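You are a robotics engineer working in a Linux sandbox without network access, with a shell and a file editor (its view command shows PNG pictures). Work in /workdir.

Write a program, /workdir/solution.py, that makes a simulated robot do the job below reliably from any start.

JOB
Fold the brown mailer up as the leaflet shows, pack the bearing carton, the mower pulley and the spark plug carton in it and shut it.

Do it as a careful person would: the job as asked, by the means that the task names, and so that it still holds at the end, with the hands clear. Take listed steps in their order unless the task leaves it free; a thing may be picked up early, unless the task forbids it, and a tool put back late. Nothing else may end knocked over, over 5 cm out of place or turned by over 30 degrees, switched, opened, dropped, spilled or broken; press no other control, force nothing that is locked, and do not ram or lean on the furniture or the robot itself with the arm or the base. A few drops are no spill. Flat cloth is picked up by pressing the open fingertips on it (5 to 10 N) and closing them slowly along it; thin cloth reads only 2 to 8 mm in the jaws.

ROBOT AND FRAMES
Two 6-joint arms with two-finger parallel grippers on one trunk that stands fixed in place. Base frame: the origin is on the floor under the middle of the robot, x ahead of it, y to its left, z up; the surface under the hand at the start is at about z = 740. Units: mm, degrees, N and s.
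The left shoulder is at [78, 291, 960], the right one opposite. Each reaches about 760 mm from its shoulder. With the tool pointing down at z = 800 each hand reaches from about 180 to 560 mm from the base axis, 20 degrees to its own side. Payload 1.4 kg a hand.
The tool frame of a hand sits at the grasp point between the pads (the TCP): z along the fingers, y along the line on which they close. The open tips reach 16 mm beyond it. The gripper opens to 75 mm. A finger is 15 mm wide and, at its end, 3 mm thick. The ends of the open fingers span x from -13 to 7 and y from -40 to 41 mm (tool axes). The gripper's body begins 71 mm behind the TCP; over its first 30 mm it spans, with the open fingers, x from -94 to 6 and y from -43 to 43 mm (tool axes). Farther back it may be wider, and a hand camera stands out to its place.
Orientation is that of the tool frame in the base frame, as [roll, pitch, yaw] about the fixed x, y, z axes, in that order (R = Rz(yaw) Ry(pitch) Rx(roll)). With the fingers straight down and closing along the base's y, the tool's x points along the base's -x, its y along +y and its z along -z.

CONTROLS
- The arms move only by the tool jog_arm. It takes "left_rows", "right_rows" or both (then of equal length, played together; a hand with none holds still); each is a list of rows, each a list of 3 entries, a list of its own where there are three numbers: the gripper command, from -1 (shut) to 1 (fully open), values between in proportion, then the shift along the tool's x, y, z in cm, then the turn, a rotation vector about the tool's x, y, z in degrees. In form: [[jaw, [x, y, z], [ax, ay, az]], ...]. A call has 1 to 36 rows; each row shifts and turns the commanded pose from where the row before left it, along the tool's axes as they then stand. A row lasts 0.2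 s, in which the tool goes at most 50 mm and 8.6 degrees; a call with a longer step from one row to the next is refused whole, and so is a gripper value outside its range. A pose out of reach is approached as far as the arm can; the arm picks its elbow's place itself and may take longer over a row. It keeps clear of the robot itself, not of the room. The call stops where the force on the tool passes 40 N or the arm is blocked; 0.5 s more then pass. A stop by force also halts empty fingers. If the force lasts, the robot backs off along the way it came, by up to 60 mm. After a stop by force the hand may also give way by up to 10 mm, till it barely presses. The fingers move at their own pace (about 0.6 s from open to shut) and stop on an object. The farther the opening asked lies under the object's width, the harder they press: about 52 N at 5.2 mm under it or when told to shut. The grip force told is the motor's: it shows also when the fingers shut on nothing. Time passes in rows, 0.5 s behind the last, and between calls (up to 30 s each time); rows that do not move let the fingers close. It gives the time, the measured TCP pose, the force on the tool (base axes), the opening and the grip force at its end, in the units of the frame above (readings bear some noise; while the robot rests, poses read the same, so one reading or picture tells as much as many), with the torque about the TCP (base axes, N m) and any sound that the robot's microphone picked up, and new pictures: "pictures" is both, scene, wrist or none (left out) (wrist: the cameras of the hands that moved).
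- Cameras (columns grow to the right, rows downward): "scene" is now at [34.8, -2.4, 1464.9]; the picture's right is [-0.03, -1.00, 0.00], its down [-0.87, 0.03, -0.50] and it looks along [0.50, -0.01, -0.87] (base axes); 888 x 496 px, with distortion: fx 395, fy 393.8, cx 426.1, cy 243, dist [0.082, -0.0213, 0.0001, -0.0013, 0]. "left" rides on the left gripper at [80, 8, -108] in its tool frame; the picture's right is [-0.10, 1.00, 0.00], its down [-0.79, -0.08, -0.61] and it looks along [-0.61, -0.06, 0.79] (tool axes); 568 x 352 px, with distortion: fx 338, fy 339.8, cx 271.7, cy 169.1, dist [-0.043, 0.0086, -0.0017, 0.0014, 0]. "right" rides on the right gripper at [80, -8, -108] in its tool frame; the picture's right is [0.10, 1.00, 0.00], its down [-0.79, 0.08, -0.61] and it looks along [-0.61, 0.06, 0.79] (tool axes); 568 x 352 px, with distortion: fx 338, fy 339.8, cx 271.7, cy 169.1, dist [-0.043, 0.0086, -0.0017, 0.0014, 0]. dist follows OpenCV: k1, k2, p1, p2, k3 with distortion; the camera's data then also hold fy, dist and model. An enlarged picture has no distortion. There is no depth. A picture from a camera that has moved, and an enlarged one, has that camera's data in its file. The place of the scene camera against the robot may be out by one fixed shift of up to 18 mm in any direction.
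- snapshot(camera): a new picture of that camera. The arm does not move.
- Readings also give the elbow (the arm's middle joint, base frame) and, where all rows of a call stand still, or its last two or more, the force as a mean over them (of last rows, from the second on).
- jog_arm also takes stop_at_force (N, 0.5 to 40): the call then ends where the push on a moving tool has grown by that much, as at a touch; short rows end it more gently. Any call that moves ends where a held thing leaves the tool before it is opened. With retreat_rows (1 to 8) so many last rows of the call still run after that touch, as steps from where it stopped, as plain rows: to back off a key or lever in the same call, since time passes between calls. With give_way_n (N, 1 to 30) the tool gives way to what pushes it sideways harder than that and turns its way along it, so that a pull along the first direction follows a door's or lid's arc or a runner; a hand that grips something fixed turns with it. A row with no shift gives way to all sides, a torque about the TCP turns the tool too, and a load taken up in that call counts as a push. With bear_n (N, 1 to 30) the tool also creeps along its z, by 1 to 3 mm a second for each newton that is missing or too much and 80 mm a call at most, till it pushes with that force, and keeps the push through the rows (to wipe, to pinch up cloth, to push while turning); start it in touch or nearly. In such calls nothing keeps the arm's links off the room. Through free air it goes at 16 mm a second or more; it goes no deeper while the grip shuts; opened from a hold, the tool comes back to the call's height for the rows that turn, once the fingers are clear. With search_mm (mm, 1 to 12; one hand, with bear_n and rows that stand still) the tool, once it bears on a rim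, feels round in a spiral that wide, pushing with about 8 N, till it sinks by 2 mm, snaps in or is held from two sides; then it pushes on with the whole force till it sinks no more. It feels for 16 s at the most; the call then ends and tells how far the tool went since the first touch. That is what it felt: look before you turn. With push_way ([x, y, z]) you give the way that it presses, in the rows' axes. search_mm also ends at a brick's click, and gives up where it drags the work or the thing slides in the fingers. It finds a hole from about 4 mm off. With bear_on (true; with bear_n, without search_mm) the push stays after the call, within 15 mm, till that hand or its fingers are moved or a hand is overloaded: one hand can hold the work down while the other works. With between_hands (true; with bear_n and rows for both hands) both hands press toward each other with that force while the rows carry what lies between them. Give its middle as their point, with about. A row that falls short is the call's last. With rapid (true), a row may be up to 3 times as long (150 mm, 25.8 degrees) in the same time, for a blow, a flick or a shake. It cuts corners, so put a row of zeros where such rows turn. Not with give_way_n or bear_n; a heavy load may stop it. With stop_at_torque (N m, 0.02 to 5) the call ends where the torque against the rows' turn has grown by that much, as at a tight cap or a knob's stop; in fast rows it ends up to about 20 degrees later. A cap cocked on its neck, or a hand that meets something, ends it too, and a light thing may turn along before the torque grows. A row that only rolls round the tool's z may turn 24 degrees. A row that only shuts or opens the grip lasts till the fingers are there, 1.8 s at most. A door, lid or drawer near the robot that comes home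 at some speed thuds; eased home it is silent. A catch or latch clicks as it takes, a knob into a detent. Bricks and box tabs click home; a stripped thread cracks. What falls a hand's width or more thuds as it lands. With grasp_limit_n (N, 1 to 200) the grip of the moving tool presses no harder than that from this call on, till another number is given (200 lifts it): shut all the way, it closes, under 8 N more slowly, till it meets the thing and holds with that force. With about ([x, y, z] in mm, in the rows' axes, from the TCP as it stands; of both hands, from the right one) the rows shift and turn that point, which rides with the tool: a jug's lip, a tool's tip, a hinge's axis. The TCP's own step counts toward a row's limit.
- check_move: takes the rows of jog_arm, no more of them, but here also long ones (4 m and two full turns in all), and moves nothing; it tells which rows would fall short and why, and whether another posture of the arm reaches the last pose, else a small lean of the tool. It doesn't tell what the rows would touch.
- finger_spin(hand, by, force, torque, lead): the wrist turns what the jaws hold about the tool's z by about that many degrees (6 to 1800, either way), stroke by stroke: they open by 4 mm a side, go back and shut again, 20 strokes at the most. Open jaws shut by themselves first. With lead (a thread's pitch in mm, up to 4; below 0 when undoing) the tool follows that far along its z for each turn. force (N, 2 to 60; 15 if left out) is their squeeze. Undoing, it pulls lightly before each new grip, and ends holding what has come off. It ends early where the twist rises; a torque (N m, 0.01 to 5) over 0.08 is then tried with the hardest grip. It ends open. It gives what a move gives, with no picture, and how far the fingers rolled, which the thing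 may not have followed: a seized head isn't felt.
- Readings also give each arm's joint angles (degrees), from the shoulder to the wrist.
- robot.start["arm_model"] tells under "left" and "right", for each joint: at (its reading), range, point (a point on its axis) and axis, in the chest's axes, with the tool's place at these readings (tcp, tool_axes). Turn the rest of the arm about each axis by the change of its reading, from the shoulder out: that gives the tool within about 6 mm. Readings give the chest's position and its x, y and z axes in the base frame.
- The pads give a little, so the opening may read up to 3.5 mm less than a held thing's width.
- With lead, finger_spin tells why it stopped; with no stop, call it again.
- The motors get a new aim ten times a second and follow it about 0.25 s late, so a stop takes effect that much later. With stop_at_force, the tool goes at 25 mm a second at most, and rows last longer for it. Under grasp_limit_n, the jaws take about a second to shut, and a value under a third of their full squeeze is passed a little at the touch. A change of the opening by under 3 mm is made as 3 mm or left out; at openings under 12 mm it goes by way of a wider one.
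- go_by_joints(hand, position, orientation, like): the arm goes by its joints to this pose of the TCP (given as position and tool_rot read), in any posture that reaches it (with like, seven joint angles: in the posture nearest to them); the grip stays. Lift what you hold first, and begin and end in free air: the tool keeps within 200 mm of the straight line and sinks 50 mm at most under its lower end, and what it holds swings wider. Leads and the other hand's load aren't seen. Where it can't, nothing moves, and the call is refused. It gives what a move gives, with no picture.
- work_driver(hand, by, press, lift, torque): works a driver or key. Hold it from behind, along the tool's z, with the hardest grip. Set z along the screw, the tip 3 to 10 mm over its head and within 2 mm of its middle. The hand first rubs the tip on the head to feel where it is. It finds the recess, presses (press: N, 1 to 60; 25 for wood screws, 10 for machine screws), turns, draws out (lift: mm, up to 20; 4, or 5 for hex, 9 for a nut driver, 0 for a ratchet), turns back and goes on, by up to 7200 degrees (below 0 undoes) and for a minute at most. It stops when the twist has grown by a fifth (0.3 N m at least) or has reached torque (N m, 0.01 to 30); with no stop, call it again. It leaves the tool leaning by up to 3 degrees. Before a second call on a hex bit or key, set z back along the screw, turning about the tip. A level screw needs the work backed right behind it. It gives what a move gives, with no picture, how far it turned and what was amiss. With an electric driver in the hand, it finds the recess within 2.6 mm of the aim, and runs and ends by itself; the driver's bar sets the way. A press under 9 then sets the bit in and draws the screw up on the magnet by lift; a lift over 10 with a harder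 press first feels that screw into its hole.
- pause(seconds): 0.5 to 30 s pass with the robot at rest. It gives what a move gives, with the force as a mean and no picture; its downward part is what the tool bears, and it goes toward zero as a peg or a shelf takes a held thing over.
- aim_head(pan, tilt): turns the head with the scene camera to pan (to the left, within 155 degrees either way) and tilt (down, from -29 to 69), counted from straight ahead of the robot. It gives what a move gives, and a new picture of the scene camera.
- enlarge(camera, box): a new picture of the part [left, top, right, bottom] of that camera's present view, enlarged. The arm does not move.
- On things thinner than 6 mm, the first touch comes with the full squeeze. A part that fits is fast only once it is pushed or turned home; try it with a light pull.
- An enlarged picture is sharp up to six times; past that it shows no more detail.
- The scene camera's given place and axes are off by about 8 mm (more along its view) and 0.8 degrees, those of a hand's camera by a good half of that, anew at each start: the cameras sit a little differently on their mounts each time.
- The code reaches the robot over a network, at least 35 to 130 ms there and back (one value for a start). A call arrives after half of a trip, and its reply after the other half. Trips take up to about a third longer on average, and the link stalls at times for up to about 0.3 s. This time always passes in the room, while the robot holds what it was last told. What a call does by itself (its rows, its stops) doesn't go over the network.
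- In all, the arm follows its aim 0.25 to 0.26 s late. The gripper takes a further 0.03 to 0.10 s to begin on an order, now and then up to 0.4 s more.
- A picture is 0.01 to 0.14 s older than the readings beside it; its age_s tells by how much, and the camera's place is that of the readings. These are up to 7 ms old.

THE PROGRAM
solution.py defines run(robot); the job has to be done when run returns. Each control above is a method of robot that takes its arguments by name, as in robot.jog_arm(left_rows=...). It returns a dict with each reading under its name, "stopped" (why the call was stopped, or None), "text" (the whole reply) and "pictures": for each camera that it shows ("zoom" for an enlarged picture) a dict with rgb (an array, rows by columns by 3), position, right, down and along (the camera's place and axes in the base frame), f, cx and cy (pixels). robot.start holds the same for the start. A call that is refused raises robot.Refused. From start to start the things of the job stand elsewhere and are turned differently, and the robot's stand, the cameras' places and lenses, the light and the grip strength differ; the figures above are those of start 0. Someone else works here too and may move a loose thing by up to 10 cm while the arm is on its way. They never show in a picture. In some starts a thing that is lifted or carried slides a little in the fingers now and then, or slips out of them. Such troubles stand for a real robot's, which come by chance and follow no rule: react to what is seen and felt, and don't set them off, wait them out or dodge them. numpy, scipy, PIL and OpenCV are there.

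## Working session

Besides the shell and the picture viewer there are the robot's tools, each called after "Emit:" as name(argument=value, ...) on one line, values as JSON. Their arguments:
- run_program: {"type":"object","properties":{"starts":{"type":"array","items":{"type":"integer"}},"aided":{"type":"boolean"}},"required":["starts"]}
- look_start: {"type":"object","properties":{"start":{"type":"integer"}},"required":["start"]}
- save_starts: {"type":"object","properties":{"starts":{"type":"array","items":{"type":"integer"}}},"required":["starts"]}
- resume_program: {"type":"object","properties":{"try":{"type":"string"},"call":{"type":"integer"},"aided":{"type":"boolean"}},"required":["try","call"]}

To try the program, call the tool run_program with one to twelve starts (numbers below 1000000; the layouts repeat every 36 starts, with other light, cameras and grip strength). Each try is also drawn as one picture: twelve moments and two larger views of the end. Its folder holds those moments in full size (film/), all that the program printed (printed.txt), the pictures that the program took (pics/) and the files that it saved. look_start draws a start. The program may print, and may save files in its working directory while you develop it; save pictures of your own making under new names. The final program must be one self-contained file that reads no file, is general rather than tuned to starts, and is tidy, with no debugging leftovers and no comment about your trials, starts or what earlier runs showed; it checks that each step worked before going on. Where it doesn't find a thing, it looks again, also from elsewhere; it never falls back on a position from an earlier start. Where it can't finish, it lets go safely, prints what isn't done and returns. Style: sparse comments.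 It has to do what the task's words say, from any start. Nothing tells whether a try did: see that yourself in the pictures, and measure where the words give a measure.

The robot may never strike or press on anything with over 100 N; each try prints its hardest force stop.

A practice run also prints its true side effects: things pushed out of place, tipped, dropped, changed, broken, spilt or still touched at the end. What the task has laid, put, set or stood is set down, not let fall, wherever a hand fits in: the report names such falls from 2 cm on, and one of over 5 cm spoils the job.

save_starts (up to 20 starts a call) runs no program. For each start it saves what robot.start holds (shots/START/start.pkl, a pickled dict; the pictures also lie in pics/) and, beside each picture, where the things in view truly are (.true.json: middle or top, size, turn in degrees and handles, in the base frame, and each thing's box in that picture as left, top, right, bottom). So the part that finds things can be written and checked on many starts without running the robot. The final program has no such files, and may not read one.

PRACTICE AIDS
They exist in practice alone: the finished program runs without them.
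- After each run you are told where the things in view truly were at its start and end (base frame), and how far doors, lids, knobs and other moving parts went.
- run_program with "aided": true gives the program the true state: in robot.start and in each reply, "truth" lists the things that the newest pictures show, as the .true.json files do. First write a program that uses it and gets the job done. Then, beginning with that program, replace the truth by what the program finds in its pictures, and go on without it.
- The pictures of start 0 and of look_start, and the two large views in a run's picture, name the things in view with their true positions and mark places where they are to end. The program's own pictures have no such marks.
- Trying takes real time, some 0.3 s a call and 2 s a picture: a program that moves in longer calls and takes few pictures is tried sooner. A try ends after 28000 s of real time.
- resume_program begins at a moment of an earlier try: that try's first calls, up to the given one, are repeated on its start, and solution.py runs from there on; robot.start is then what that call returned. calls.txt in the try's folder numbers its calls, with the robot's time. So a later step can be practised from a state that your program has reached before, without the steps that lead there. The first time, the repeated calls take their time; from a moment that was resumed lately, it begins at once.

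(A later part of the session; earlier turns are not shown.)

```bash
cd /workdir; cat src/job.py; cat src/main.py src/all.py src/b.sh
```

```text
# ---------------------------------------------------------------- poses, for the right hand in the mailer's frame

FRONT = np.array([0.0, -1, 0])
OUTWARD = np.array([1.0, 0, 0])
DOWN = np.array([0.0, 0, -1])
HOME = on_table(380, 0, -90)
WIDTH = {SPARK: 30, BEARING: 54, PULLEY: 54}
GRASP_TILT = {SPARK: 27, BEARING: 15, PULLEY: 15}
WORKTOP = np.array([[x, y, TABLE] for x in (180, 780) for y in (-570, 570)])


def leaning(lean, tilt):
    """The fingers' direction for a hand that leans outward and tilts towards the front."""
    return np.array([-sind(lean) * cosd(tilt), sind(tilt), -cosd(lean) * cosd(tilt)])


def finger(u, v, w, lean=0.0, tilt=25.0, offset=0.0, camera=FRONT):
    return tool([u, v, w], leaning(lean, tilt), camera, offset)


def astride(u, w):
    return finger(u, 7, w, 0, 29)


def edgewise(name, folds, u, v, slant, offset=0.0, w=1.5):
    """Jaws round a panel from its side, the hand turned by slant towards the lid."""
    along, camera = [-cosd(slant), -sind(slant), 0], np.array([sind(slant), -cosd(slant), 0])
    return place(name, folds) @ tool([u, v, w], along, camera, offset)


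def pointing(hand, track):
    """Poses that lead a fingertip along points of the base frame, and how easy they are for the arm."""
    options = []
    for roll in (-75, 75, -45, 45, 0):
        poses = []
        for p in track:
            out = np.array([p[0] - 60, p[1] - (300 if hand == 'left' else -300), 0])
            lean = np.interp(norm(out), [230, 420, 700], [0, 15, 55])
            poses.append(tool(p, out / norm(out) * sind(lean) + DOWN * cosd(lean), rz(roll) @ -out))
        options.append((poses, min(ease(hand, T) for T in poses)))
    return max(options, key=lambda option: option[1])


def beside(p, a, b):
    """Distance from p to the stretch from a to b."""
    return norm(p - a - (b - a) * np.clip((p - a) @ (b - a) / max(norm(b - a) ** 2, 1e-6), 0, 1))


# ---------------------------------------------------------------- the job

class Job(Arms):

    def __init__(self, robot):
        super().__init__(robot)
        self.fix, self.mounts = np.eye(4), {}
        self.M, self.folds = HOME, {}

    def at(self, hand, T):
        return self.M @ sided(hand, T)

    def pushing(self, hand, T, force, offset=0.0):
        """The command for pose T with a force (u, v, w) at the fingertips or beside them."""
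        s = 1 if hand == 'right' else -1
        return loaded(hand, self.at(hand, T), self.M[:3, :3] @ np.multiply(force, [s, 1, 1]), TIP + [0, s * offset, 0])

    def both(self, poses, hands=HANDS):
        return {h: [self.at(h, T) for T in poses] for h in hands}

    def park(self, hands=HANDS, u=300, v=-40, jaws=None):
        self.travel({h: HOME @ sided(h, finger(u, v, 190, 10, 10)) for h in hands}, jaws, settle=False)

    def holding(self, hands, low=1.0, high=5.0):
        return all(low < self.width(h) < high for h in hands)

    def pinch(self, hands, grasp, jaws, reach, *creases):
        """Slides the jaws over a panel and shuts them; grasp() gives the pose from what was last seen."""
        for _ in range(3):
            T = grasp()
            self.approach(hands, [up(40) @ T @ back(reach + 20), T @ back(reach)], jaws, *creases)
            self.move(self.both([T], hands), mm=12)
            self.grip(hands, rows=4)
            if self.holding(hands):
                return
            self.note('missed', 'lr')  #D
            self.leave(hands, jaws, reach)
            self.look(*creases)
        raise Failed('a panel could not be gripped')

    def leave(self, hands, jaws, reach):
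        self.grip(hands, jaws)
        self.move({h: self.aim(h) @ back(reach) for h in hands}, mm=15)

    # ------------------------------------------------------------ looking

    def view(self, points, border=12):
        """An enlarged scene picture that holds the points."""
        pixels = self.wide.project(points, self.wide.pose @ self.fix)
        low = np.maximum(pixels.min(0) - border, 0)
        high = np.minimum(pixels.max(0) + border, self.wide.card.shape[::-1])
        view = View(self.call('enlarge', camera='scene', box=[*map(int, low), *map(int, high)])['pictures']['zoom'])
        view.pose = view.pose @ self.fix
        return view

    def fit(self, view, M, folds, free):
        def unpack(x):
            return M @ pose([*x[:2], 0], rz(x[2])), {**folds, **{n: folds.get(n, 0) + a for n, a in zip(free, x[3:])}}

        def draw(x):
            T, angles = unpack(x)
            return [view.project(apply(T, rims(angles)))]
        x, share = align([(view.card, view.behind)], draw, CUTS, [40, 40, 15, *free.values()])
        return *unpack(x), share

    def seek(self, view, turns, reach):
        return search(view, view.from_above(view.card - view.behind), rims(self.folds), CUTS, self.M, turns, reach)

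    def look(self, *creases, held=False):
        """Finds the mailer again and measures the creases named. Returns how far it has moved."""
        loose = [n for n in ('back', 'lid', 'tuck', 'left wing', 'right wing') if 'back' in self.folds]
        free = {**dict.fromkeys(loose, 4), **dict.fromkeys(creases, 12)}
        dots, M, folds, share = rims(self.folds), self.M, self.folds, 0.3
        for turns in [None] if held else [None, range(-30, 31, 5), range(-75, 76, 5)]:
            start = self.seek(self.view(WORKTOP), turns, 200)[0] if turns else self.M
            view = self.sight = self.view(apply(start, dots), 20)
            fits = [self.fit(view, start, self.folds, free)]
            if fits[0][2] < 0.65:
                fits.append(self.fit(view, fits[0][0], unfold(view, *fits[0][:2], free), free))
            M, folds, share = max([(M, folds, share), *fits], key=lambda fit: fit[2])
            self.seen(M, folds, share, creases)  #D
            if share > 0.55:
                break
        if share <= 0.3 and not held:
            raise Failed('the mailer was lost from sight')
        moved = np.abs(apply(M - self.M, dots)).max()
        self.M, self.folds = M, folds
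        return moved

    def measure(self, name, low, high):
        """The angle of a panel that stands in front of other card in the last picture, or None if it doesn't show."""
        angle, clear = fluted(self.sight, self.M, self.folds, name, np.arange(low, high, 0.5))
        print('  flute', name, angle, '%.2f' % clear)  #D
        if clear > 0.1:
            self.folds[name] = angle
            return angle

    def approach(self, hands, stops, jaws, *creases, settle=True, held=False):
        """Goes through poses in the mailer's frame, and again if the mailer is not where it was."""
        for _ in range(3):
            self.travel(self.both(stops, hands), jaws, settle)
            if self.look(*creases, held=held) < 8:
                return
            stops = [up(25) @ stops[-1], stops[-1]]

    def find_blank(self):
        for u, tilt in ((440, 60), (500, 66), (500, 54)):
            self.park(u=u, v=-80, jaws=75)
            self.M = HOME
            self.wide = View(self.call('aim_head', pan=0, tilt=tilt)['pictures']['scene'])
            M, score = self.seek(self.wide, range(0, 360, 5), 320)
            view = self.view(apply(M, rims({})))
            self.M, _, share = self.fit(view, M, {}, {})
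            if score > 0.6 and share > 0.3:
                return view
        raise Failed('the flat mailer was not found')

    def calibrate(self):
        """The hands look at the flat blank from several postures, which shows where they truly are."""
        for _ in range(3):
            self.fix, self.zero, self.mounts = np.eye(4), {h: np.zeros(6) for h in HANDS}, {}
            scene, shots = self.find_blank(), {h: [] for h in HANDS}
            centre = apply(self.M, [0, 50, 0])
            N = on_table(np.clip(centre[0] - 50, 360, 420), np.clip(centre[1], -70, 70), -90)
            for T in (finger(150, -40, 130, 10, 0), finger(150, 60, 65, 12, 0), finger(185, -70, 60, 42, 0),
                      finger(170, 0, 90, 58, 15), finger(120, 0, 100, 0, 27),
                      finger(130, 0, 110, 15, 5, camera=OUTWARD), finger(200, 0, 80, 30, 25, camera=OUTWARD)):
                self.travel({h: N @ sided(h, T) for h in HANDS}, settle=False)
                for h in HANDS:
                    shots[h].append((self.hand_view(h), self.angles(h), self.reading(h)))
            self.park(u=440, v=-80)
            again, _, share = self.fit(self.view(apply(self.M, rims({}))), self.M, {}, {})
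            if share > 0.3 and gap(again, self.M)[0] < 2.5 and gap(again, self.M)[1] < 1:
                self.M, self.fix, hands, share = calibrate(scene, shots, self.M)
                self.zero, self.mounts = ({h: hands[h][k] for h in HANDS} for k in (0, 1))
                print('cal %.2f' % share, *self.zero.values(), self.fix[:3, 3])  #D
                if share > 0.5:
                    return
        raise Failed('the cameras could not be matched with the hands')

    def hand_view(self, hand):
        view = View(self.call('snapshot', camera=hand)['pictures'][hand])
        if hand in self.mounts:
            view.pose = self.pose(hand) @ self.mounts[hand]
        return view

    def survey(self):
        """Finds the table's front edge, the leaflet's foot and the places that have bare table round them."""
        view = self.view(WORKTOP)
        x, y = GRID[..., 0], GRID[..., 1]
        table = view.from_above(view.table) > 0.5
        self.edge = x[(table & (np.abs(y) < 450)).sum(1) > 80].min()
        white = cv2.morphologyEx(np.uint8(view.from_above(view.pale) > 0.5), cv2.MORPH_OPEN, np.ones((3, 20)))
        self.foot = x[(white > 0) & (x > 560) & (np.abs(y) < 260)].min(initial=800)
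        top = cv2.morphologyEx(np.uint8(table), cv2.MORPH_CLOSE, np.ones((25, 25)))
        self.room = cv2.distanceTransform(top, cv2.DIST_L2, 3) * CELL

    def outlooks(self):
        """Pictures of the table: from the head with the arms in several places, then from the hands."""
        yield self.view(WORKTOP)
        for u in (440, 520):
            self.park(u=u, v=-80)
            yield self.view(WORKTOP)
        for v in (-120, 160):
            self.travel({h: HOME @ sided(h, finger(470, v, 200, 0, 0, camera=OUTWARD)) for h in HANDS}, settle=False)
            yield from map(self.hand_view, HANDS)
        self.park(u=440, v=-80)

    def find(self, name):
        for view in self.outlooks():
            T, score = spot(view, name)
            print('  spot', name[0], I(T[:2, 3]), '%.2f' % score)  #D
            if score > 0.42:
                return trace(view, name, T)[0]
        raise Failed(f'the {name} was not found')

    def eye(self, hand, name, T):
        """A thing's pose as the hand above it sees it, or None if it is no longer at T."""
        view = self.hand_view(hand)
        U, score = spot(view, name, T, 40)
        U, share = trace(view, name, U)
        print('  eye', name[0], I(U[:2, 3] - T[:2, 3]), '%.2f %.2f' % (score, share))  #D
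        return U if score > 0.42 and gap(T, U)[0] < 30 else None

    # ------------------------------------------------------------ making room

    def slide(self, tracks, force):
        """Presses closed fingertips on what lies under the first points and draws it along the rest."""
        poses = {h: pointing(h, track)[0] for h, track in tracks.items()}
        self.travel({h: [up(70) @ P[0], up(16) @ P[0]] for h, P in poses.items()}, 0)
        pulls = {h: force * (DOWN + capped(track[-1] - track[-2], 0.33)) for h, track in tracks.items()}
        self.play({h: [(T, 0) for T in [up(8) @ P[0], P[0]] + [loaded(h, P[0], DOWN * force * k) for k in (0.3, 0.6, 1)]
                       + [loaded(h, T, force * (DOWN + capped(way, 0.33))) for T, way in zip(P[1:], np.diff(tracks[h], axis=0))]]
                   for h, P in poses.items()})
        lags = {h: pose(capped((track[-1] - self.tip(h)) * [1, 1, 0], 20)) for h, track in tracks.items()}
        self.move({h: lags[h] @ loaded(h, P[-1], pulls[h]) for h, P in poses.items()}, mm=8)
        self.move({h: [self.pose(h), up(70) @ self.pose(h)] for h in poses}, mm=15, deg=4)

    def aside(self, name, things):
        """Draws a thing to a free place at the side, out of the hands' way."""
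        T, others = things[name], [U[:3, 3] for n, U in things.items() if n != name]
        hand, side = HANDS[int(T[1, 3] < 0)], np.sign(T[1, 3])
        above = pointing(hand, [T[:3, 3] + [0, 0, 17]])[0][0] @ back(80)
        self.travel({hand: [up(60) @ above, above]}, 0, settle=False)
        T = self.eye(hand, name, T)
        if T is None:
            return
        start = T[:3, 3] + [0, 0, 17]
        spots = [np.array([x, y * side, start[2]]) for x in range(290, 560, 20) for y in range(400, 520, 10)]

        def cost(p):
            room = self.room[tuple(np.int32((p[:2] - GRID[0, 0]) / CELL))]
            crowd = sum(max(0, 125 - norm(q - p)) + max(0, 80 - beside(q, start, p)) for q in others)
            return norm(p - start) + 8 * max(0, 465 - abs(p[1])) + 30 * max(0, 62 - room) + 15 * crowd
        goal = min(spots, key=cost)
        self.slide({hand: np.linspace(start, goal, int(norm(goal - start) / 16) + 2)}, 5)

    def clear_table(self):
        self.survey()
        for _ in range(10):
            things = {name: self.find(name) for name in SHAPES}
            print('  things', *[I(T[:2, 3]) for T in things.values()])  #D
            near = [n for n, T in things.items() if abs(T[1, 3]) < 425 or not 260 < T[0, 3] < 590]
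            if not near:
                return
            self.aside(max(near, key=lambda n: abs(things[n][1, 3])), things)
            self.park(u=440, v=-80)
        raise Failed('no room could be made round the mailer')

    def drag(self, goal):
        """Two fingertips draw the mailer towards the goal, clear of the leaflet."""
        dots, lying = rims(self.folds), not self.folds
        limit = max(self.foot - 12, apply(self.M, dots)[:, 0].max())
        points = [(215, 0), (215, 40), (215, -40), (142, 40), (142, -40)]
        points += [(140, 98), (140, -98), (70, -100), (122, 208), (62, 295)] if lying else []
        points = np.array([[s * u, v, 3] for u, v in points for s in (1, -1)])
        middle, turn = np.array([0, 60, 0]), wrap(yaw_of(goal) - yaw_of(self.M))
        for most in (50, 35, 20, 8):
            step = np.clip(turn, -most, most)
            shift = apply(goal - self.M, middle)
            poses = []
            for t in np.linspace(0, 1, int(max(norm(shift) / 12, abs(step) / 3)) + 2):
                T = pose(t * shift) @ self.M @ about(middle, rz(t * step))
                poses.append(pose([min(0, limit - apply(T, dots)[:, 0].max()), 0, 0]) @ T)
            tracks = np.array([apply(T, points) for T in poses]).swapaxes(0, 1)
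            tracks = [t for t in tracks if t[:, 0].min() > self.edge + 15]
            reached = [[t for t in tracks if pointing(h, t[[0, len(t) // 2, -1]])[1] > 5] for h in HANDS]
            pairs = [((a - b)[:, 1].min() - 0.3 * np.abs(a + b)[:, 1].max(), a, b) for a in reached[0] for b in reached[1]]
< truncated lines 299-538 >
...  self.note('top', hand[0])  #D
        keys = np.array([(46, 58, 68, 4, 6), (48, 28, 56, 6, 6), (46, 0, 44, 6, 6), (22, 0, 42, 5, 4), (22, 0, 9, 3, 0)])
        for a, b in zip(keys, keys[1:]):
            self.look(held=True)
            self.folds.update({hand + ' top': 90, hand + ' inner': 40})
            self.play({hand: [clasping(*x) for x in np.linspace(a, b, 10)]})
            self.note('roll', hand[0])  #D
        self.grip([hand])
        self.note('shut', hand[0])  #D
        self.play({hand: [(self.at(hand, finger(118, 0, 22, 0, 25, -13)), 26)] * 3})
        self.move(self.both([finger(122, 0, 24, 0, 25, -17), finger(122, 0, 95, 0, 25, -17)], [hand]), 34, mm=15)
        self.note('open', hand[0])  #D

    def latch_side(self, hand, v=-8, force=11):
        """Presses the top of the double wall till its tabs click into the floor."""
        def top(w):
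            return finger(102.5, v, w, 0, 20)
        self.folds.update({hand + ' outer': 90, hand + ' top': 85, hand + ' inner': 95})
        self.look(held=True)
        self.approach([hand], [top(88)], 0, held=True)
        self.move({hand: [self.at(hand, top(68)), self.pushing(hand, top(70), [0, 0.2 * force, -force])]}, mm=6)
        self.note('apex', hand[0])  #D
        self.move(self.both([top(70), top(115)], [hand]), mm=15)

    def close_side(self, hand, held):
        before = self.clicks
        self.roll_side(hand, held)
        for v, force in ((-8, 14), (25, 20), (-30, 20)):
            self.latch_side(hand, v, force)
            if self.clicks >= before + 2:
                break
            if v == -30:
                raise Failed(f'the {hand} wall did not click home')
        self.park([hand])
        self.free_box(other(hand), held)

    def fold_right(self):
        """The walls are set nearly upright and held so by their left ears while the right side is rolled in."""
        self.bring(405, 'back')
        self.tilt_wall('right', 'back', 88)
        self.tilt_wall('left', 'front', 85.5)
        self.leave(['left'], 30, 60)
        held = self.hold_box('left')
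        self.move({'right': self.pose('right')})
        self.leave(['right'], 30, 70)
        self.park(['right'])
        self.note('held', 'l')  #D
        self.close_side('right', held)

    def fold_left(self):
        self.look()
        held = self.hold_box('right')
        self.carry_box('right', held, on_table(390, 0, -90))
        self.close_side('left', held)
        self.latch_side('right', force=18)
        self.park()

    # ------------------------------------------------------------ packing

    def gripping(self, name, hand):
        return self.holding([hand], WIDTH[name] - 7, WIDTH[name] + 4)

    def pick(self, name, hand, T):
        """Takes a thing from the table. Returns whether the hand has it."""
        def grasp(T, turn, z):
            way = rz(turn)[:, 0]
            return tool([*T[:2, 3], TABLE + z], way * sind(GRASP_TILT[name]) + DOWN * cosd(GRASP_TILT[name]), -way)

        def best(T, turns):
            return max(turns, key=lambda a: min(25, *(ease(hand, grasp(T, a, z)) for z in (5, 70))) - abs(wrap(a)) / 10)
        turn = best(T, yaw_of(T) + np.arange(0, 360, ALIKE[name]))
        self.travel({hand: [grasp(T, turn, 130), grasp(T, turn, 15) @ back(70)]}, min(75, WIDTH[name] + 30))
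        T = self.eye(hand, name, T)
        if T is None:
            return False
        turn += wrap((yaw_of(T) - turn) * 360 / ALIKE[name]) * ALIKE[name] / 360
        self.move({hand: grasp(T, turn, 35)}, mm=15)
        self.move({hand: grasp(T, turn, 5)}, mm=8)
        self.grip([hand], rows=6, grasp_limit_n=12)
        self.note('got', hand[0])  #D
        self.move({hand: grasp(T, turn, 30)}, mm=12)
        return self.gripping(name, hand)

    def put(self, name, hand):
        """Sets the spark plug carton in the middle and slides the others up to it. Returns whether it got there."""
        def over(u, w, v=4):
            return finger(u, v - 7, w, 0, 27) if name == SPARK else finger(u, v, w, 15, 9, camera=OUTWARD)
        first, last = (0, 0) if name == SPARK else (58, 46)
        self.travel(self.both([over(230, 35, -25)], [hand]), settle=False)
        if not self.gripping(name, hand):
            return False
        self.look()
        self.travel(self.both([over(185, 100, -25), over(first, 100, -25), over(first, 90)], [hand]))
        self.note('over', hand[0])  #D
        if not self.gripping(name, hand):
            return False
        self.look(held=True)
        self.move(self.both([over(first, 25)], [hand]), mm=15)
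        self.move(self.both([over(first, 8), over(last, 7)], [hand]), mm=6)
        self.note('down', hand[0])  #D
        self.grip([hand], WIDTH[name] + 8)
        self.move(self.both([over(last, 90), over(last, 110, -25)], [hand]), mm=20)
        return True

    def pack_one(self, name):
        for _ in range(6):
            T = self.find(name)
            hand, (u, v, _) = HANDS[int(T[1, 3] < 0)], apply(inv(self.M), T[:3, 3])
            if abs(u) < 90 and abs(v) < 60:
                return
            done = self.pick(name, hand, T) and self.put(name, hand)
            self.grip([hand], 75, 1, grasp_limit_n=200)
            self.travel({hand: up(max(0, TABLE + 110 - self.tip(hand)[2])) @ self.aim(hand)}, settle=False)
            self.park([hand])
            self.where()  #D
            if done:
                return
        raise Failed(f'the {name} could not be packed')

    def pack(self):
        for name in SHAPES:
            self.pack_one(name)

    # ------------------------------------------------------------ the lid

    def fold_flap(self):
        """The left hand holds the lid while the right one creases the flap, lightly, so that it will grip the front wall."""
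        self.look('lid')
        wall = self.folds['back']

        def lid(a):
            return edgewise('lid', {'back': wall, 'lid': a}, 84, 178, 14)

        def flap(a):
            return edgewise('tuck', {**self.folds, 'tuck': a}, 40, 283, 42)
        self.pinch(['left'], lambda: lid(self.folds['lid']), 30, 80, 'lid')
        self.note('lid', 'l')  #D
        self.move({'left': self.pushing('left', lid(-8), 3 * DOWN)}, deg=3)
        self.folds['lid'] = -8
        self.look('lid', 'tuck')
        self.pinch(['right'], lambda: flap(self.folds['tuck']), 44, 62, 'tuck')
        self.note('flap', 'lr')  #D
        self.move(self.both([flap(a) for a in np.linspace(6, 104, 13)], ['right']))
        self.note('turned', 'lr')  #D
        self.wait(5)
        self.move(self.both([flap(a) for a in np.linspace(96, 54, 6)], ['right']))
        self.leave(['right'], 30, 70)
        self.park(['right'])
        self.move(self.both([lid(2)], ['left']), deg=3)
        self.leave(['left'], 30, 85)
        self.folds.update(lid=0, tuck=53)

    def crease_wings(self):
        self.look('lid', 'tuck')

        def wing(a):
            return edgewise('right wing', {**self.folds, 'right wing': a}, 122, 195, 14)
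        self.pinch(HANDS, lambda: wing(0), 40, 45, 'lid')
        self.note('wings', 'lr')  #D
        self.move(self.both([wing(a) for a in np.linspace(6, 98, 13)]))
        self.note('turned', 'lr')  #D
        self.wait(10)
        self.move(self.both([wing(a) for a in np.linspace(90, 54, 6)]))
        self.leave(HANDS, 26, 50)
        self.folds.update({h + ' wing': 53 for h in HANDS})

    def forking(self, hand, a, push=0.0, lid=None, down=0.0, clear=0.0):
        """Command and opening for one finger on a wing at angle a and the other behind the lid."""
        front = 3 + 35 * sind(a)
        jaws = np.interp(a, [120, 145], [58, front + 2])
        folds = self.folds if lid is None else {**self.folds, 'lid': lid}
        T = edgewise('lid', folds, 97 + 35 * cosd(a), 200, 14, w=front - jaws / 2) @ back(clear)
        return self.pushing(hand, T, [-push, 0, -down]), jaws

    def squeeze_wings(self):
        """Folds both wings flat against the lid, so that they stay square to it; the left hand keeps its hold."""
        self.look('lid', 'left wing', 'right wing')
        start = min(self.folds[h + ' wing'] for h in HANDS)
        angles = [*np.linspace(start, 120, 12), *np.linspace(124, 175, 12)]
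        self.travel({h: self.forking(h, start, clear=40)[0] for h in HANDS}, 58)
        self.note('beside', 'lr')  #D
        self.play({h: self.line(h, self.forking(h, start, 2)[0], None, 8)
                   + [self.forking(h, a, np.interp(a, [start, 95, 135, 170], [2, 7.5, 7.5, 0])) for a in angles]
                   for h in HANDS})
        self.grip(HANDS)
        self.note('squeezed', 'lr')  #D
        self.move({h: [self.forking(h, 175, 0, a, 2.5)[0] for a in np.linspace(self.folds['lid'], 36, 8)] for h in HANDS})
        self.folds.update({'lid': 36, 'left wing': 175, 'right wing': 102})
        self.wait(6)
        self.play({'right': [self.forking('right', a) for a in np.linspace(170, 90, 10)]})
        self.move({'right': [self.forking('right', 90, clear=45)[0], up(60) @ self.forking('right', 90, clear=60)[0]]}, mm=15)
        self.note('free', 'l')  #D

    def tuck_in(self):
        """The left hand lowers the lid while a finger of the right one bends the flap in behind the front wall."""
        self.look('lid', 'tuck')
        folds, held, hinge = dict(self.folds), self.pose('left'), apply(self.M @ place('back', self.folds), [0, 133.2, 1.5])

        def step(lid, a, force, clear=0.0):
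            flap = self.M @ place('tuck', {**folds, 'lid': lid, 'tuck': a})
            point, push = apply(flap, [10, 303, 0]), flap[:3, 2] * force
            T = tool(point, self.M[:3, :3] @ [-0.3, 0.42, -0.9], self.M[:3, 0], 37.5) @ back(clear)
            U = about(hinge, rotv(self.M[:3, 0] * (lid - folds['lid']))) @ held
            return {'right': (loaded('right', T, push, TIP + [0, 37.5, 0]), 75),
                    'left': (loaded('left', U, 3 * DOWN - push * [1, 1, 0.8], apply(inv(U), point)), 0)}

        def go(steps):
            self.play({h: [s[h] for s in steps] for h in HANDS})
        start = folds['tuck']
        self.move({'left': [step(a, start, 0)['left'][0] for a in np.linspace(folds['lid'], 52, 6)]})
        self.travel({'right': [up(50) @ step(54, start, 0, 45)['right'][0], step(54, start, 0, 25)['right'][0]]}, 75)
        self.note('ridge', 'lr')  #D
        go([step(54, start, 0, d) for d in (16, 8, 0)]
           + [step(54, a, np.interp(a, [start, 95], [1, 9])) for a in np.linspace(start, 110, 15)])
        self.note('bent', 'lr')  #D
        go([step(a, 110, 9) for a in np.linspace(54, 69, 10)])
        self.note('lowered', 'lr')  #D
        go([step(69, 110, f) for f in (7, 5, 3, 1, 0)] + [step(69, 85, 0), step(69, 85, 0, 50)])
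        self.folds.update(lid=69, tuck=100)
        self.note('in', 'lr')  #D

    def on_lid(self, hand, a, r, force, clear=0.0):
        """The command for a fingertip that presses on the lid at angle a, at r from its crease."""
        T = finger(*apply(place('lid', {**self.folds, 'lid': a}), [35, 133.2 + r, 0]), 20, 5) @ back(clear)
        return self.pushing(hand, T, force * DOWN)

    def hand_over(self):
        """The right hand pins lid and box near the crease while the left one slips out from under its wing."""
        self.travel(self.both([finger(260, 0, 170, 20, 5)], ['right']), 0, settle=False)
        self.look('lid', held=True)
        start = self.folds['lid']
        self.travel({'right': [self.on_lid('right', start, 50, 0, d) for d in (70, 20)]}, 0)
        self.move({'right': [self.on_lid('right', start, 50, f) for f in (0, 5, 10)]}, mm=7)
        self.note('on', 'lr')  #D
        held = self.pose('left')
        self.play({'left': [(held @ back(d), 16) for d in (0, 0, 0, *range(5, 90, 7))]})
        self.note('out', 'lr')  #D
        self.move({'right': self.on_lid('right', 82, 50, 12)}, mm=5)
        self.folds.update({'lid': 88, 'left wing': 100})
        self.note('held', 'r')  #D

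    def press_lid(self, force=15):
        self.look('lid', held=True)
        start = self.folds['lid']
        self.travel({'left': [up(90) @ self.aim('left')] + [self.on_lid('left', start, 108, 0, d) for d in (70, 20)]}, 0)
        self.move({'left': [self.on_lid('left', start, 108, 0), self.on_lid('left', 90, 108, force)]}, mm=6)
        self.note('pressed', 'lr')  #D
        self.move({h: [self.pose(h), up(70) @ self.pose(h)] for h in HANDS}, mm=10)
        self.park()
        self.folds.update({'lid': 90, 'tuck': 90, 'left wing': 90, 'right wing': 90})

    def shut_lid(self):
        self.squeeze_wings()
        self.tuck_in()
        self.hand_over()
        self.press_lid()
        self.look('lid')
        if self.folds['lid'] < 82:
            raise Failed('the lid sprang open')


STEPS = (('finding the mailer', Job.calibrate), ('making room', Job.clear_table),
         ('the back wall', Job.fold_back), ('the back ears', Job.turn_back_ears),
         ('the front wall', Job.fold_front), ('the front ears', Job.turn_front_ears),
         ('the right side', Job.fold_right), ('the left side', Job.fold_left), ('packing', Job.pack),
         ('the flap', Job.fold_flap), ('the wings', Job.crease_wings), ('shutting the lid', Job.shut_lid))


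def run(robot):
    job = Job(robot)
    for i, (_, step) in enumerate(STEPS):
        try:
            step(job)
        except (Failed, robot.Refused) as trouble:
            job.let_go()
            print(f'Stopped: {trouble}. Not done:', ', '.join(name for name, _ in STEPS[i:]))
            return
    print('The mailer is folded, packed and shut.')

_print=print
def print(*a,**k):
    with open('log.txt','a') as f:_print(*a,**k,file=f)
def where(g):
    if TRUE:g.call('snapshot',camera='scene');print('  items',*[n.split()[0]+' '+I(apply(inv(true_pose()),TRUE[n]['centre'])) for n in SHAPES if n in TRUE])
Arms.where=where
def run(robot):
    import traceback
    g=resume(robot) if 'SAVED' in globals() else Job(robot)
    try:
        for i,(name,step) in enumerate(STEPS):
            if i<getattr(g,'stage',0):continue
            if i>=globals().get('STOP',99):return _print('stopped before',name)
            g.stage=i;step(g);g.stage=i+1
            if i==0:gauge(g)
            g.note('== '+name)
        _print('DONE')
    except Failed as e:print('FAILED',e);_print('FAILED in',name,e);g.note('end')
    except Exception:print(traceback.format_exc());_print('CRASH in',name);g.note('end')
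    finally:
        if TRUE:print('final',{short(k):round(v) for k,v in true_folds().items()});g.where()
        robot.aim_head(pan=150,tilt=-25)
#!/bin/bash
# b.sh [main]  -> debug build with the given main file; b.sh final -> final build
cd /workdir/src
if [ "$1" = final ]; then cat core.py card.py see.py job.py main.py | grep -v '#D$' > ../solution.py
else cat core.py card.py see.py job.py dbg.py $(for f in "${@:-main}"; do echo $f.py; done) > ../solution.py; fi
python3 -m py_compile ../solution.py
```

```bash
cd /workdir; sed -n 296,545p src/job.py
```

```text
            tracks = [t for t in tracks if t[:, 0].min() > self.edge + 15]
            reached = [[t for t in tracks if pointing(h, t[[0, len(t) // 2, -1]])[1] > 5] for h in HANDS]
            pairs = [((a - b)[:, 1].min() - 0.3 * np.abs(a + b)[:, 1].max(), a, b) for a in reached[0] for b in reached[1]]
            width, left, right = max(pairs, key=lambda pair: pair[0], default=(0, 0, 0))
            if width > 200 - 2 * (50 - most):
                return self.slide({'left': left, 'right': right}, 8)
        raise Failed('the mailer cannot be reached')

    def bring(self, x, *creases):
        """Brings the mailer in front of the robot, its lid to the far side."""
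        goal = on_table(x, 0, -90)
        for _ in range(10):
            self.look(*creases)
            if abs(self.M[0, 3] - x) < 12 and abs(self.M[1, 3]) < 20 and gap(self.M, goal)[1] < 3.5:
                return
            self.drag(goal)
        raise Failed('the mailer could not be turned')

    # ------------------------------------------------------------ front and back walls

    def hold_side(self, hand):
        """One fingertip pins the flat side panel to the table."""
        self.travel(self.both([finger(215, 0, 90, 30, 15), finger(215, 0, 18, 30, 15)], [hand]), 0, settle=False)
        self.move({hand: self.pushing(hand, finger(215, 0, 3, 30, 15), 10 * DOWN)}, mm=9, deg=3)

    def free_side(self, hand):
        self.move(self.both([finger(215, 0, 3, 30, 15), finger(215, 0, 70, 30, 15)], [hand]), mm=18, deg=4)

    def lift_ear(self, hand, wall):
        """One fingertip is planted on the wall; the other squeezes the ear's edge and rolls it up till it keeps a set."""
        s, name = 1 if wall == 'back' else -1, f'{hand} {wall} ear'

        def span(a, w=3.0, jaws=75):
            return finger(98.5, s * 95, w, -1.5 - a, 8, jaws / 2)

        def rolled(a, force):
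            return self.pushing(hand, span(a, jaws=69), force * DOWN, 34.5)
        self.approach([hand], [up(85) @ span(0), span(0, 22)], 75)
        self.move({hand: [self.at(hand, span(0, 0))] + [self.pushing(hand, span(0), f * DOWN, 33) for f in (10, 20)]}, mm=7)
        self.note('planted', hand[0])  #D
        self.grip([hand], rows=6, grasp_limit_n=8)
        self.note('squeeze', hand[0])  #D
        self.move({hand: [rolled(a, 20) for a in (0, 1, 2, 3, 4, 6, 8, *range(10, 44, 3))]})
        self.note('rolled', hand[0])  #D
        self.move({hand: [rolled(a, 20) for a in range(38, 21, -4)]})
        self.grip([hand], 75, grasp_limit_n=200)
        self.move(self.both([span(22), span(22, 30), span(0, 90), finger(230, s * 60, 130, 15, 8)], [hand]), mm=14)
        self.folds[name] = 20
        self.look(name)
        self.note('set', hand[0])  #D

    def raise_wall(self, wall):
        """Both hands pinch the wall's ears and fold it over as far as their wrists go."""
        s, first, second, over = (1, 8, 28, 365) if wall == 'back' else (-1, 25, 40, 440)
        ears = [f'{h} {wall} ear' for h in HANDS]

        def ear(angle, bend, slant, offset=0.0):
            return edgewise(ears[1], {wall: angle, ears[1]: bend}, 140, s * 104.5, s * slant, offset)

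        def raised(a):
            bend = np.interp(a, [45, 70, 90, 110, 138], [40, 22, 2, -5, -12])
            return up(np.interp(a, [45, 70, 105, 138], [0, 12, 12, 0])) @ ear(a, bend, second)

        def scoop(u, w):
            return finger(u, s * 104, w, 40, 0, -37.5)
        for hand, name in zip(HANDS, ears):
            for _ in range(4):
                if self.folds.get(name, 0) < 12:
                    self.lift_ear(hand, wall)
            if self.folds[name] < 12:
                raise Failed(f'the {name} could not be lifted')
        self.approach(HANDS, [scoop(195, 70), scoop(190, 25)], 75, *ears)
        self.move(self.both([scoop(185, 4), scoop(152, 4), ear(0, 40, first, -37.5)]), mm=8)
        self.play({h: [(self.at(h, ear(0, 40, first, -k / 2)), k) for k in (64, 52, 41, 30, 20, 11, 0, 0, 0, 0)]
                   for h in HANDS})
        self.note('pinch', 'lr')  #D
        if not self.holding(HANDS):
            raise Failed(f'the {wall} ears could not be gripped')
        self.move(self.both([ear(a, 40, first) for a in np.linspace(5, 42, 9)]))
        for h in HANDS:
            self.grip([h], 11)
            self.move(self.both([ear(42, 40, f) for f in np.linspace(first, second, 6)], [h]))
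            self.grip([h], rows=4)
        self.note('regrip', 'lr')  #D
        self.move(self.both([raised(a) for a in range(45, 86, 5)]))
        self.M = on_table(over, 0, -90)
        self.move(self.both([raised(85)]), mm=15)
        self.move(self.both([raised(a) for a in np.linspace(90, 138, 11)]))
        self.folds.update({wall: 136, **dict.fromkeys(ears, -10)})
        self.note('over', 'lr')  #D

    def press_wall(self, wall):
        """The right hand takes over from the pinches and presses the wall flat, so that it stays upright."""
        s = 1 if wall == 'back' else -1

        def on_wall(a, clear=0.0):
            tilt = np.interp(a, [112, 140], [-18, -8]) if s > 0 else 18
            return finger(*apply(place(wall, {wall: a}), [50, s * 114.5, -clear]), 18, tilt, camera=OUTWARD)

        def pressing(a, force):
            return self.pushing('right', on_wall(a), force * np.array([0, -s * 0.3 * sind(a), -1]))
        self.grip(['right'], 20)
        self.move({'right': self.aim('right') @ back(50)}, mm=15)
        self.travel(self.both([finger(210, s * 60, 130, 25, 5, camera=OUTWARD), up(60) @ on_wall(136, 15), on_wall(136, 15)],
                              ['right']), 0)
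        self.look(wall, held=True)
        self.note('one hand', 'lr')  #D
        self.move({'right': [self.at('right', on_wall(self.folds[wall])), pressing(140, 9)]}, mm=7)
        self.note('on wall', 'lr')  #D
        self.grip(['left'], 20)
        self.move({'left': self.aim('left') @ back(50)}, mm=15)
        self.note('let go', 'r')  #D
        self.hold_side('left')
        self.move({'right': [pressing(a, 11) for a in np.linspace(144, 177, 8)]})
        self.wait(4)
        self.note('flat', 'r')  #D
        self.move({'right': [pressing(a, np.interp(a, [115, 170], [0, 7])) for a in np.linspace(170, 110, 16)]})
        self.move(self.both([on_wall(100, 8), up(70) @ on_wall(100, 15)], ['right']), mm=15)
        self.folds.update({wall: 98, **{f'{h} {wall} ear': 0 for h in HANDS}})
        self.note('up')  #D
        self.travel(self.both([finger(220, s * 60, 130, 25, 5, camera=OUTWARD)], ['right']), settle=False)
        self.free_side('left')

    def turn_ear(self, hand, wall):
        """Pinches an ear and folds it far enough for it to stay square to its wall."""
        s, slant, u, most = (1, 32, 155, 147) if wall == 'back' else (-1, -106, 149, 152)

        def ear(a):
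            return edgewise(f'right {wall} ear', {wall: 91, f'right {wall} ear': a}, u, s * 104, slant)
        start, jaws = (0, 40) if s > 0 else (8, 60)
        self.hold_side(other(hand))
        self.pinch([hand], lambda: ear(start), jaws, 45, 'back')
        self.note('ear', hand[0])  #D
        self.move(self.both([ear(a) for a in np.linspace(start, most, 24)], [hand]))
        self.note('turned', hand[0])  #D
        self.wait(15)
        self.move(self.both([ear(a) for a in np.linspace(most, 88, 11)], [hand]))
        self.grip([hand], 24)
        self.move(self.both([ear(88) @ back(55), up(40) @ ear(88) @ back(55)], [hand]), mm=15)
        self.folds.update({wall: 90, f'{hand} {wall} ear': 86})
        self.free_side(other(hand))
        self.note('in')  #D

    def fold_back(self):
        self.bring(min(360, self.foot - 335))
        self.note('square')  #D
        self.raise_wall('back')
        self.press_wall('back')
        self.look('back')
        if self.folds['back'] < 72:
            raise Failed('the back wall does not stay up')

    def fold_front(self):
        self.raise_wall('front')
        self.press_wall('front')
        if self.wall_angle('front') < 72:
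            raise Failed('the front wall does not stay up')

    def turn_back_ears(self):
        self.bring(455, 'back')
        self.note('far')  #D
        for hand in HANDS:
            self.turn_ear(hand, 'back')

    def turn_front_ears(self):
        for hand in HANDS:
            self.turn_ear(hand, 'front')
        self.park()

    # ------------------------------------------------------------ side walls

    def wall_angle(self, wall):
        self.look('back', held=True)
        if wall == 'front':
            self.measure('front', 60, 100)
        return self.folds[wall]

    def tilt_wall(self, hand, wall, goal):
        """Pinches an ear from above and tilts its wall till the picture shows the angle wanted."""
        s = 1 if wall == 'back' else -1

        def ear(a):
            return about([0, s * 66.5, 1.5], rx(s * (a - 90))) @ finger(106, s * 22, 42, 0, 30 + 6 * s)
        angle = self.wall_angle(wall)
        self.pinch([hand], lambda: ear(angle), 40, 45)
        for _ in range(5):
            miss = goal - self.wall_angle(wall)
            self.note('tilt', hand[0])  #D
            if abs(miss) < 1.2:
                break
            angle = np.clip(angle + miss, goal - 12, goal + 12)
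            self.move(self.both([ear(angle)], [hand]), mm=6, deg=3)

    def hold_box(self, hand):
        """Pinches what stands at one side, two ears or a finished wall, and presses it down. Returns the hand's pose."""
        self.approach([hand], [astride(110, 125), astride(110, 82)], 50)
        self.move(self.both([astride(110, 23)], [hand]), mm=12)
        self.play({hand: [(self.at(hand, astride(u, 23)), k) for u, k in np.linspace((110, 50), (105, 12), 5)]})
        self.grip([hand], rows=4)
        self.note('astride', hand[0])  #D
        return astride(105, self.tip(hand)[2] - TABLE)

    def carry_box(self, hand, held, goal):
        self.move({hand: [up(4) @ self.at(hand, held), up(4) @ goal @ sided(hand, held)]}, mm=12, deg=4)
        self.M = goal
        self.move({hand: self.at(hand, held)})

    def free_box(self, hand, held):
        self.move({hand: self.at(hand, held)}, mm=10, deg=3)
        self.grip([hand], 32)
        self.move(self.both([astride(105, 115)], [hand]), mm=20)

    def roll_side(self, hand, held):
        """Raises a side, rolls its inner wall over the ears and squeezes it to the outer one."""
        holder = other(hand)

        def upper(u, w, k, force):
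            return self.pushing(hand, finger(u, -5, w, 58, 27, k / 2), force, k / 2), k

        def raising(a, r, k):
            return upper(108.2 + r * cosd(a) + 3 * sind(a), 1.5 + r * sind(a) - 3 * cosd(a), k, [-2.3 * sind(a), 0, 2.3 * cosd(a)])

        def bending(a, r, force):
            return upper(108.2 - r * sind(a) + 2 * cosd(a), 68.6 + r * cosd(a) + 2 * sind(a), 68,
                         [-force * cosd(a), 0, -force * sind(a)])

        def clasping(w, lean, k, down, inward):
            return self.pushing(hand, finger(111, -3, w, lean, 27, -k / 2), [-inward, 0, -down], -k / 2), k
        self.approach([hand], [finger(285, -5, 70, 45), finger(275, -5, 13, 52)], 0, settle=False, held=True)
        self.move({holder: self.at(holder, about([108, 0, 0], ry(9)) @ held)}, mm=6, deg=2)
        self.move(self.both([finger(228, -5, 12, 58)], [hand]), mm=12)
        self.note('under', 'lr')  #D
        T = self.at(holder, held)
        self.move({holder: [T, loaded(holder, T, 13 * DOWN, apply(inv(T), self.at(holder, pose([45, 0, 0]))[:3, 3]))]}, mm=6, deg=2)
        self.note('press', 'lr')  #D
        self.play({hand: [raising(a, 122, 0) for a in np.linspace(6, 45, 11)]
                   + [raising(*x) for x in np.linspace((48, 122, 6), (90, 118, 68), 12)]})
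        self.folds.update({hand + ' outer': 87, hand + ' top': 7, hand + ' inner': 6})
        self.look(held=True)
        self.note('90', hand[0])  #D
        self.play({hand: [bending(*x) for x in [(0, 50, 3.5), (0, 50, 5), *np.linspace((4, 50, 6), (43, 48, 6), 9)]]})
        self.folds.update({hand + ' outer': 90, hand + ' top': 40, hand + ' inner': 13})
        self.note('top', hand[0])  #D
        keys = np.array([(46, 58, 68, 4, 6), (48, 28, 56, 6, 6), (46, 0, 44, 6, 6), (22, 0, 42, 5, 4), (22, 0, 9, 3, 0)])
        for a, b in zip(keys, keys[1:]):
            self.look(held=True)
            self.folds.update({hand + ' top': 90, hand + ' inner': 40})
            self.play({hand: [clasping(*x) for x in np.linspace(a, b, 10)]})
            self.note('roll', hand[0])  #D
        self.grip([hand])
```

```bash
cd /workdir; cat src/card.py src/dbg.py; ls runs | tail -15; for s in 0 3; do echo == $s; cat runs/070_start$s/log.txt | tail -32; done
```

```text
# ---------------------------------------------------------------- the mailer
# Its frame: u to the right, v towards the lid, w up, from the middle of its floor.

def both_sides(half):
    return half + [(-u, v) for u, v in half[::-1]]


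def panels():
    """name: (parent, point on the crease, axis of the crease, outline on the flat blank)"""
    ear = [(105, 70), (163, 70), (167.3, 74.4), (167.3, 115.5), (142, 129.3), (105, 132)]
    wing = [(97, 136.3), (106.5, 137.6), (115, 141.6), (124.6, 148.9), (136.8, 162.4), (147, 177.2),
            (154.6, 191.4), (154.6, 235.5), (97, 256)]
    inner = [(182.1, -64), (247.3, -60.7), (247.3, -50), (250.5, -47), (250.5, -23), (247.3, -20.5),
             (247.3, 20.5), (250.5, 23), (250.5, 47), (247.3, 50), (247.3, 60.7), (182.1, 64)]
    out = {
        'floor': (None, None, None, both_sides([(108.2, -66.5), (108.2, 66.5)])),
        'front': ('floor', (0, -66.5), (-1, 0),
                  both_sides([(3, -122.5), (8, -126), (11, -133.2), (105, -133.2), (105, -66.5)])),
        'back': ('floor', (0, 66.5), (1, 0), both_sides([(105, 66.5), (105, 133.2)])),
        'lid': ('back', (0, 133.2), (1, 0), both_sides([(97, 133.2), (97, 263)])),
        'tuck': ('lid', (0, 263), (1, 0),
                 both_sides([(92.3, 263), (92.3, 301), (90.5, 310), (86, 316.5), (79, 321), (70, 322.7)]))}
    for hand, s in zip(HANDS, (-1, 1)):
        for name, parent, crease, outline in (
                ('front ear', 'front', 105, [(u, -v) for u, v in ear]),
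                ('back ear', 'back', 105, ear),
                ('wing', 'lid', 97, wing),
                ('outer', 'floor', 108.2, [(108.2, -67.5), (175.3, -67.5), (175.3, 67.5), (108.2, 67.5)]),
                ('top', hand + ' outer', 175.3, [(175.3, -64.3), (182.1, -64), (182.1, 64), (175.3, 64.3)]),
                ('inner', hand + ' top', 182.1, inner)):
            out[f'{hand} {name}'] = (parent, (s * crease, 0), (0, -s), [(s * u, v) for u, v in outline])
    return out


PANELS = panels()


def place(name, folds):
    """Takes points of a panel from the flat blank to the folded mailer."""
    parent, point, axis, _ = PANELS[name]
    if parent is None:
        return np.eye(4)
    return place(parent, folds) @ about([*point, 1.5], rotv(np.array([*axis, 0]) * folds.get(name, 0)))
import pickle
np.set_printoptions(precision=1,suppress=True,linewidth=200)
LOG=[];LAST={};TRUE={}
NM={'front wall':'front','back wall':'back','lid':'lid','tuck flap':'tuck'}
for _s in HANDS:NM.update({_s+' front ear':_s+' front ear',_s+' back ear':_s+' back ear',_s+' lid wing':_s+' wing',_s+' outer wall':_s+' outer',_s+' wall top':_s+' top',_s+' inner wall':_s+' inner'})
_call=Arms.call
def _logged(s,name,**k):
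    r=_call(s,name,**k)
    x=[l for l in r['text'].split('\n') if l and not l.startswith(('left_','right_','clock','chest','head pan','stops so far')) and 'cx and cy' not in l and 'joints allow' not in l and l!='taken' and name not in('enlarge','aim_head')]
    if x:print(' >>',' | '.join(x).replace('out of reach, approached as far as the arm can','OOR').replace('; the commanded pose is now the measured one','').replace(' (1 is at the shoulder)','')[:130])
    for t in r.get('truth',[]):TRUE[t['name'].replace('brown mailer ','')]=t
    LOG.append(dict(name=name,clock=s.reply['clock'],pose={h:s.pose(h) for h in HANDS},width={h:s.width(h) for h in HANDS},truth=dict(TRUE),M=getattr(s,'M',None),folds=dict(getattr(s,'folds',{}))))
    return r
Arms.call=_logged
def true_pose():
    m=TRUE['brown mailer'];return on_table(*m['centre'][:2],m['yaw'])
def true_folds():return {NM[n]:t['now'] for n,t in TRUE.items() if n in NM}
def short(n):return ''.join(w[0] for w in n.split()) if ' ' in n else n
def I(a):return ','.join('%.0f'%x for x in a).replace('-0','0')
def note(s,tag,hands='',shot=True):
    aided=bool(TRUE)
    if shot and aided:s.call('snapshot',camera='scene')
    o='%s #%d %.0fs'%(tag,len(LOG)+N0,s.reply['clock']);M=s.M
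    if aided:
        m=TRUE['brown mailer'];D=inv(M)@GAUGE[0]@true_pose();o+=' (%s/%d)'%(I([*D[:2,3],m['centre'][2]-741,yaw_of(D)]),m['tilt'])
    for h in HANDS:
        if h[0] in hands:o+=' %s[%s e%s w%.0f]'%(h[0].upper(),I(apply(inv(M),s.tip(h))),I(M[:3,:3].T@apply(s.pose(h)-s.aim(h),TIP)),s.width(h))
    for n,a in sorted(true_folds().items()):
        if abs(LAST.get(n,0)-a)>=2.5:LAST[n]=a;o+=' %s=%.0f'%(short(n),a)
    print(o);STATES[len(LOG)+N0]=s.reply['clock'],pickle.dumps({k:v for k,v in s.__dict__.items() if k not in('robot','reply','wide','sight')})
    pickle.dump((LOG,STATES),open('log.pkl','wb'))
GAUGE=[np.eye(4)]
def gauge(s):
    if TRUE:s.call('snapshot',camera='scene');GAUGE[0]=s.gauge=s.M@inv(true_pose())
def seen(s,M,folds,share,free=()):
    if 'brown mailer' not in TRUE:return print('  saw',I([*M[:2,3],yaw_of(M)]),'%.2f'%share,*['%s=%.0f'%(short(n),folds[n]) for n in free])
    D=inv(GAUGE[0]@true_pose())@M;F=true_folds()
    print('  saw',I([*M[:2,3],yaw_of(M)]),'e'+I([*D[:2,3],yaw_of(D)]),'%.2f'%share,*['%s=%.0f/%.0f'%(short(n),folds[n],F.get(n,-99)) for n in free])
def resume(robot):
    global N0
    import zlib
    r=robot.pause(seconds=.5);robot.start.update({k:v for k,v in r.items() if k!='clock'});g=Job(robot);N0,S=SAVED[min(SAVED,key=lambda c:abs(c-robot.start['clock']))];N0+=1
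    g.__dict__.update(pickle.loads(zlib.decompress(S)));GAUGE[0]=getattr(g,'gauge',np.eye(4));g.n0=N0-1;g.trim={h:t if len(t)==3 else np.zeros(3) for h,t in g.trim.items()}
    g.wide=View(g.call('snapshot',camera='scene')['pictures']['scene']);return g
STATES={};N0=0
Arms.note=note;Arms.seen=seen
066_start7
067_start7
068_start7
069_start0
069_start1
069_start2
069_start3
069_start4
069_start6
070_start0
070_start1
070_start12
070_start13
070_start3
070_start6
== 0
== making room #67 69s (0,0,0,0/0)
  saw 381,-12,-94 e0,0,0 0.80
  saw 370,-5,-92 e0,0,0 0.78
square #75 78s (0,0,1,0/0)
  saw 370,-5,-92 e1,1,0 0.74
planted #80 84s (-1,-1,1,0/0) L[-138,91,-2 e26,37,47 w74]
squeeze #82 91s (-5,-1,1,0/0) L[-129,93,-3 e36,39,47 w0]
rolled #84 95s (-5,-1,1,0/0) L[-121,95,-2 e-16,19,51 w0]
  saw 370,-3,-91 e0,0,0 0.79 lbe=4/0
set #89 103s (0,0,0,0/0) L[-228,60,125 e-1,-2,-5 w75]
  saw 370,-3,-91 e0,0,0 0.74
planted #95 110s (0,0,1,0/0) L[-138,94,-3 e27,40,46 w75]
squeeze #97 117s (-5,-1,1,0/0) L[-129,95,-3 e36,41,46 w0]
rolled #99 121s (-5,-1,1,0/0) L[-119,97,-2 e-15,21,51 w0]
  saw 371,1,-91 e0,1,0 0.78 lbe=3/0
set #104 129s (0,-1,1,0/0) L[-227,62,126 e-1,0,-4 w75]
  saw 371,1,-91 e0,1,0 0.72
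planted #109 135s (0,-1,1,0/0) L[-138,93,-2 e27,39,46 w75]
squeeze #111 142s (-6,0,1,0/0) L[-129,93,-3 e36,39,45 w0]
rolled #113 146s (-6,0,1,0/0) L[-120,96,-3 e-16,18,50 w0]
  saw 371,6,-91 e0,1,0 0.79 lbe=4/-0
set #118 154s (0,-1,1,0/0) L[-226,62,126 e-1,1,-4 w75]
  saw 371,6,-91 e1,1,0 0.75
planted #123 160s (-1,-1,1,0/0) L[-137,92,-3 e27,37,45 w75]
squeeze #125 167s (-6,0,1,1/0) L[-128,93,-3 e37,39,45 w0]
rolled #127 171s (-6,0,1,0/0) L[-118,96,-3 e-15,17,50 w0]
  saw 373,9,-91 e0,0,0 0.78 lbe=4/0
set #132 179s (0,0,1,0/0) L[-228,58,127 e-1,0,-3 w75]
FAILED the left back ear could not be lifted
end #133 179s (0,0,1,0/0)
final {'ri': 0, 'li': 0, 'rt': 0, 'lt': 0, 'ro': 0, 'rfe': 0, 'lfe': 0, 'lo': 0, 'rbe': 0, 'lbe': 0, 'front': 0, 'rw': 0, 'back': 0, 'lw': 0, 'lid': 0, 'tuck': 0}
  items spark -463,170,9 bearing -455,-12,8 mower 476,88,8
== 3
  saw 326,141,-98 e-100,-18,-7 0.30
  saw 342,41,-91 e0,0,0 1.00
  saw 347,12,-90 e0,0,0 1.00
square #72 84s (0,0,1,0/0)
  saw 347,12,-90 e0,0,0 1.00
planted #77 90s (0,0,1,0/0) L[-137,93,-2 e27,37,40 w75]
squeeze #79 97s (-6,1,1,0/0) L[-128,96,-2 e36,39,40 w0]
rolled #81 102s (-6,1,1,0/0) L[-120,97,-2 e-21,11,50 w0]
  saw 347,15,-90 e0,0,0 1.00 lbe=3/0
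set #86 109s (0,0,1,0/0) L[-227,62,125 e0,0,-5 w75]
  saw 347,15,-90 e0,-1,0 0.99
planted #91 115s (0,1,1,0/0) L[-137,94,-1 e27,38,40 w75]
squeeze #93 122s (-6,2,1,1/0) L[-130,96,-2 e34,39,40 w0]
rolled #95 126s (-6,2,1,1/0) L[-122,98,-1 e-24,10,50 w0]
  saw 347,16,-89 e0,-1,0 1.00 lbe=3/0
set #100 134s (0,1,1,0/0) L[-228,63,125 e0,0,-5 w75]
  saw 347,16,-89 e0,-1,0 0.97
planted #105 140s (0,1,1,0/0) L[-138,95,-1 e27,38,40 w75]
squeeze #107 147s (-6,2,1,0/0) L[-130,96,-1 e34,39,40 w0]
rolled #109 151s (-6,2,1,0/0) L[-122,98,-1 e-24,10,50 w0]
  saw 347,18,-89 e-1,0,0 1.00 lbe=3/0
set #114 159s (1,0,1,0/0) L[-227,64,125 e0,2,-5 w75]
  saw 347,18,-89 e0,0,0 0.98
planted #119 165s (0,0,1,0/0) L[-138,94,-2 e27,37,39 w75]
squeeze #121 172s (-7,1,1,1/0) L[-130,95,-1 e34,38,39 w0]
rolled #123 176s (-7,1,1,1/0) L[-122,97,-1 e-24,8,50 w0]
  saw 348,22,-88 e0,0,0 1.00 lbe=3/-0
set #128 184s (0,0,0,0/0) L[-226,61,126 e-1,-1,-4 w75]
FAILED the left back ear could not be lifted
end #129 184s (0,0,0,0/0)
final {'li': 0, 'lt': 0, 'lfe': 0, 'lo': 0, 'lbe': 0, 'front': 0, 'lw': 0, 'back': 0, 'ri': 0, 'rt': 0, 'ro': 0, 'rbe': 0, 'rfe': 0, 'rw': 0, 'lid': 0, 'tuck': 0}
  items spark -446,88,9 bearing -461,219,8 mower 489,-74,8
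```

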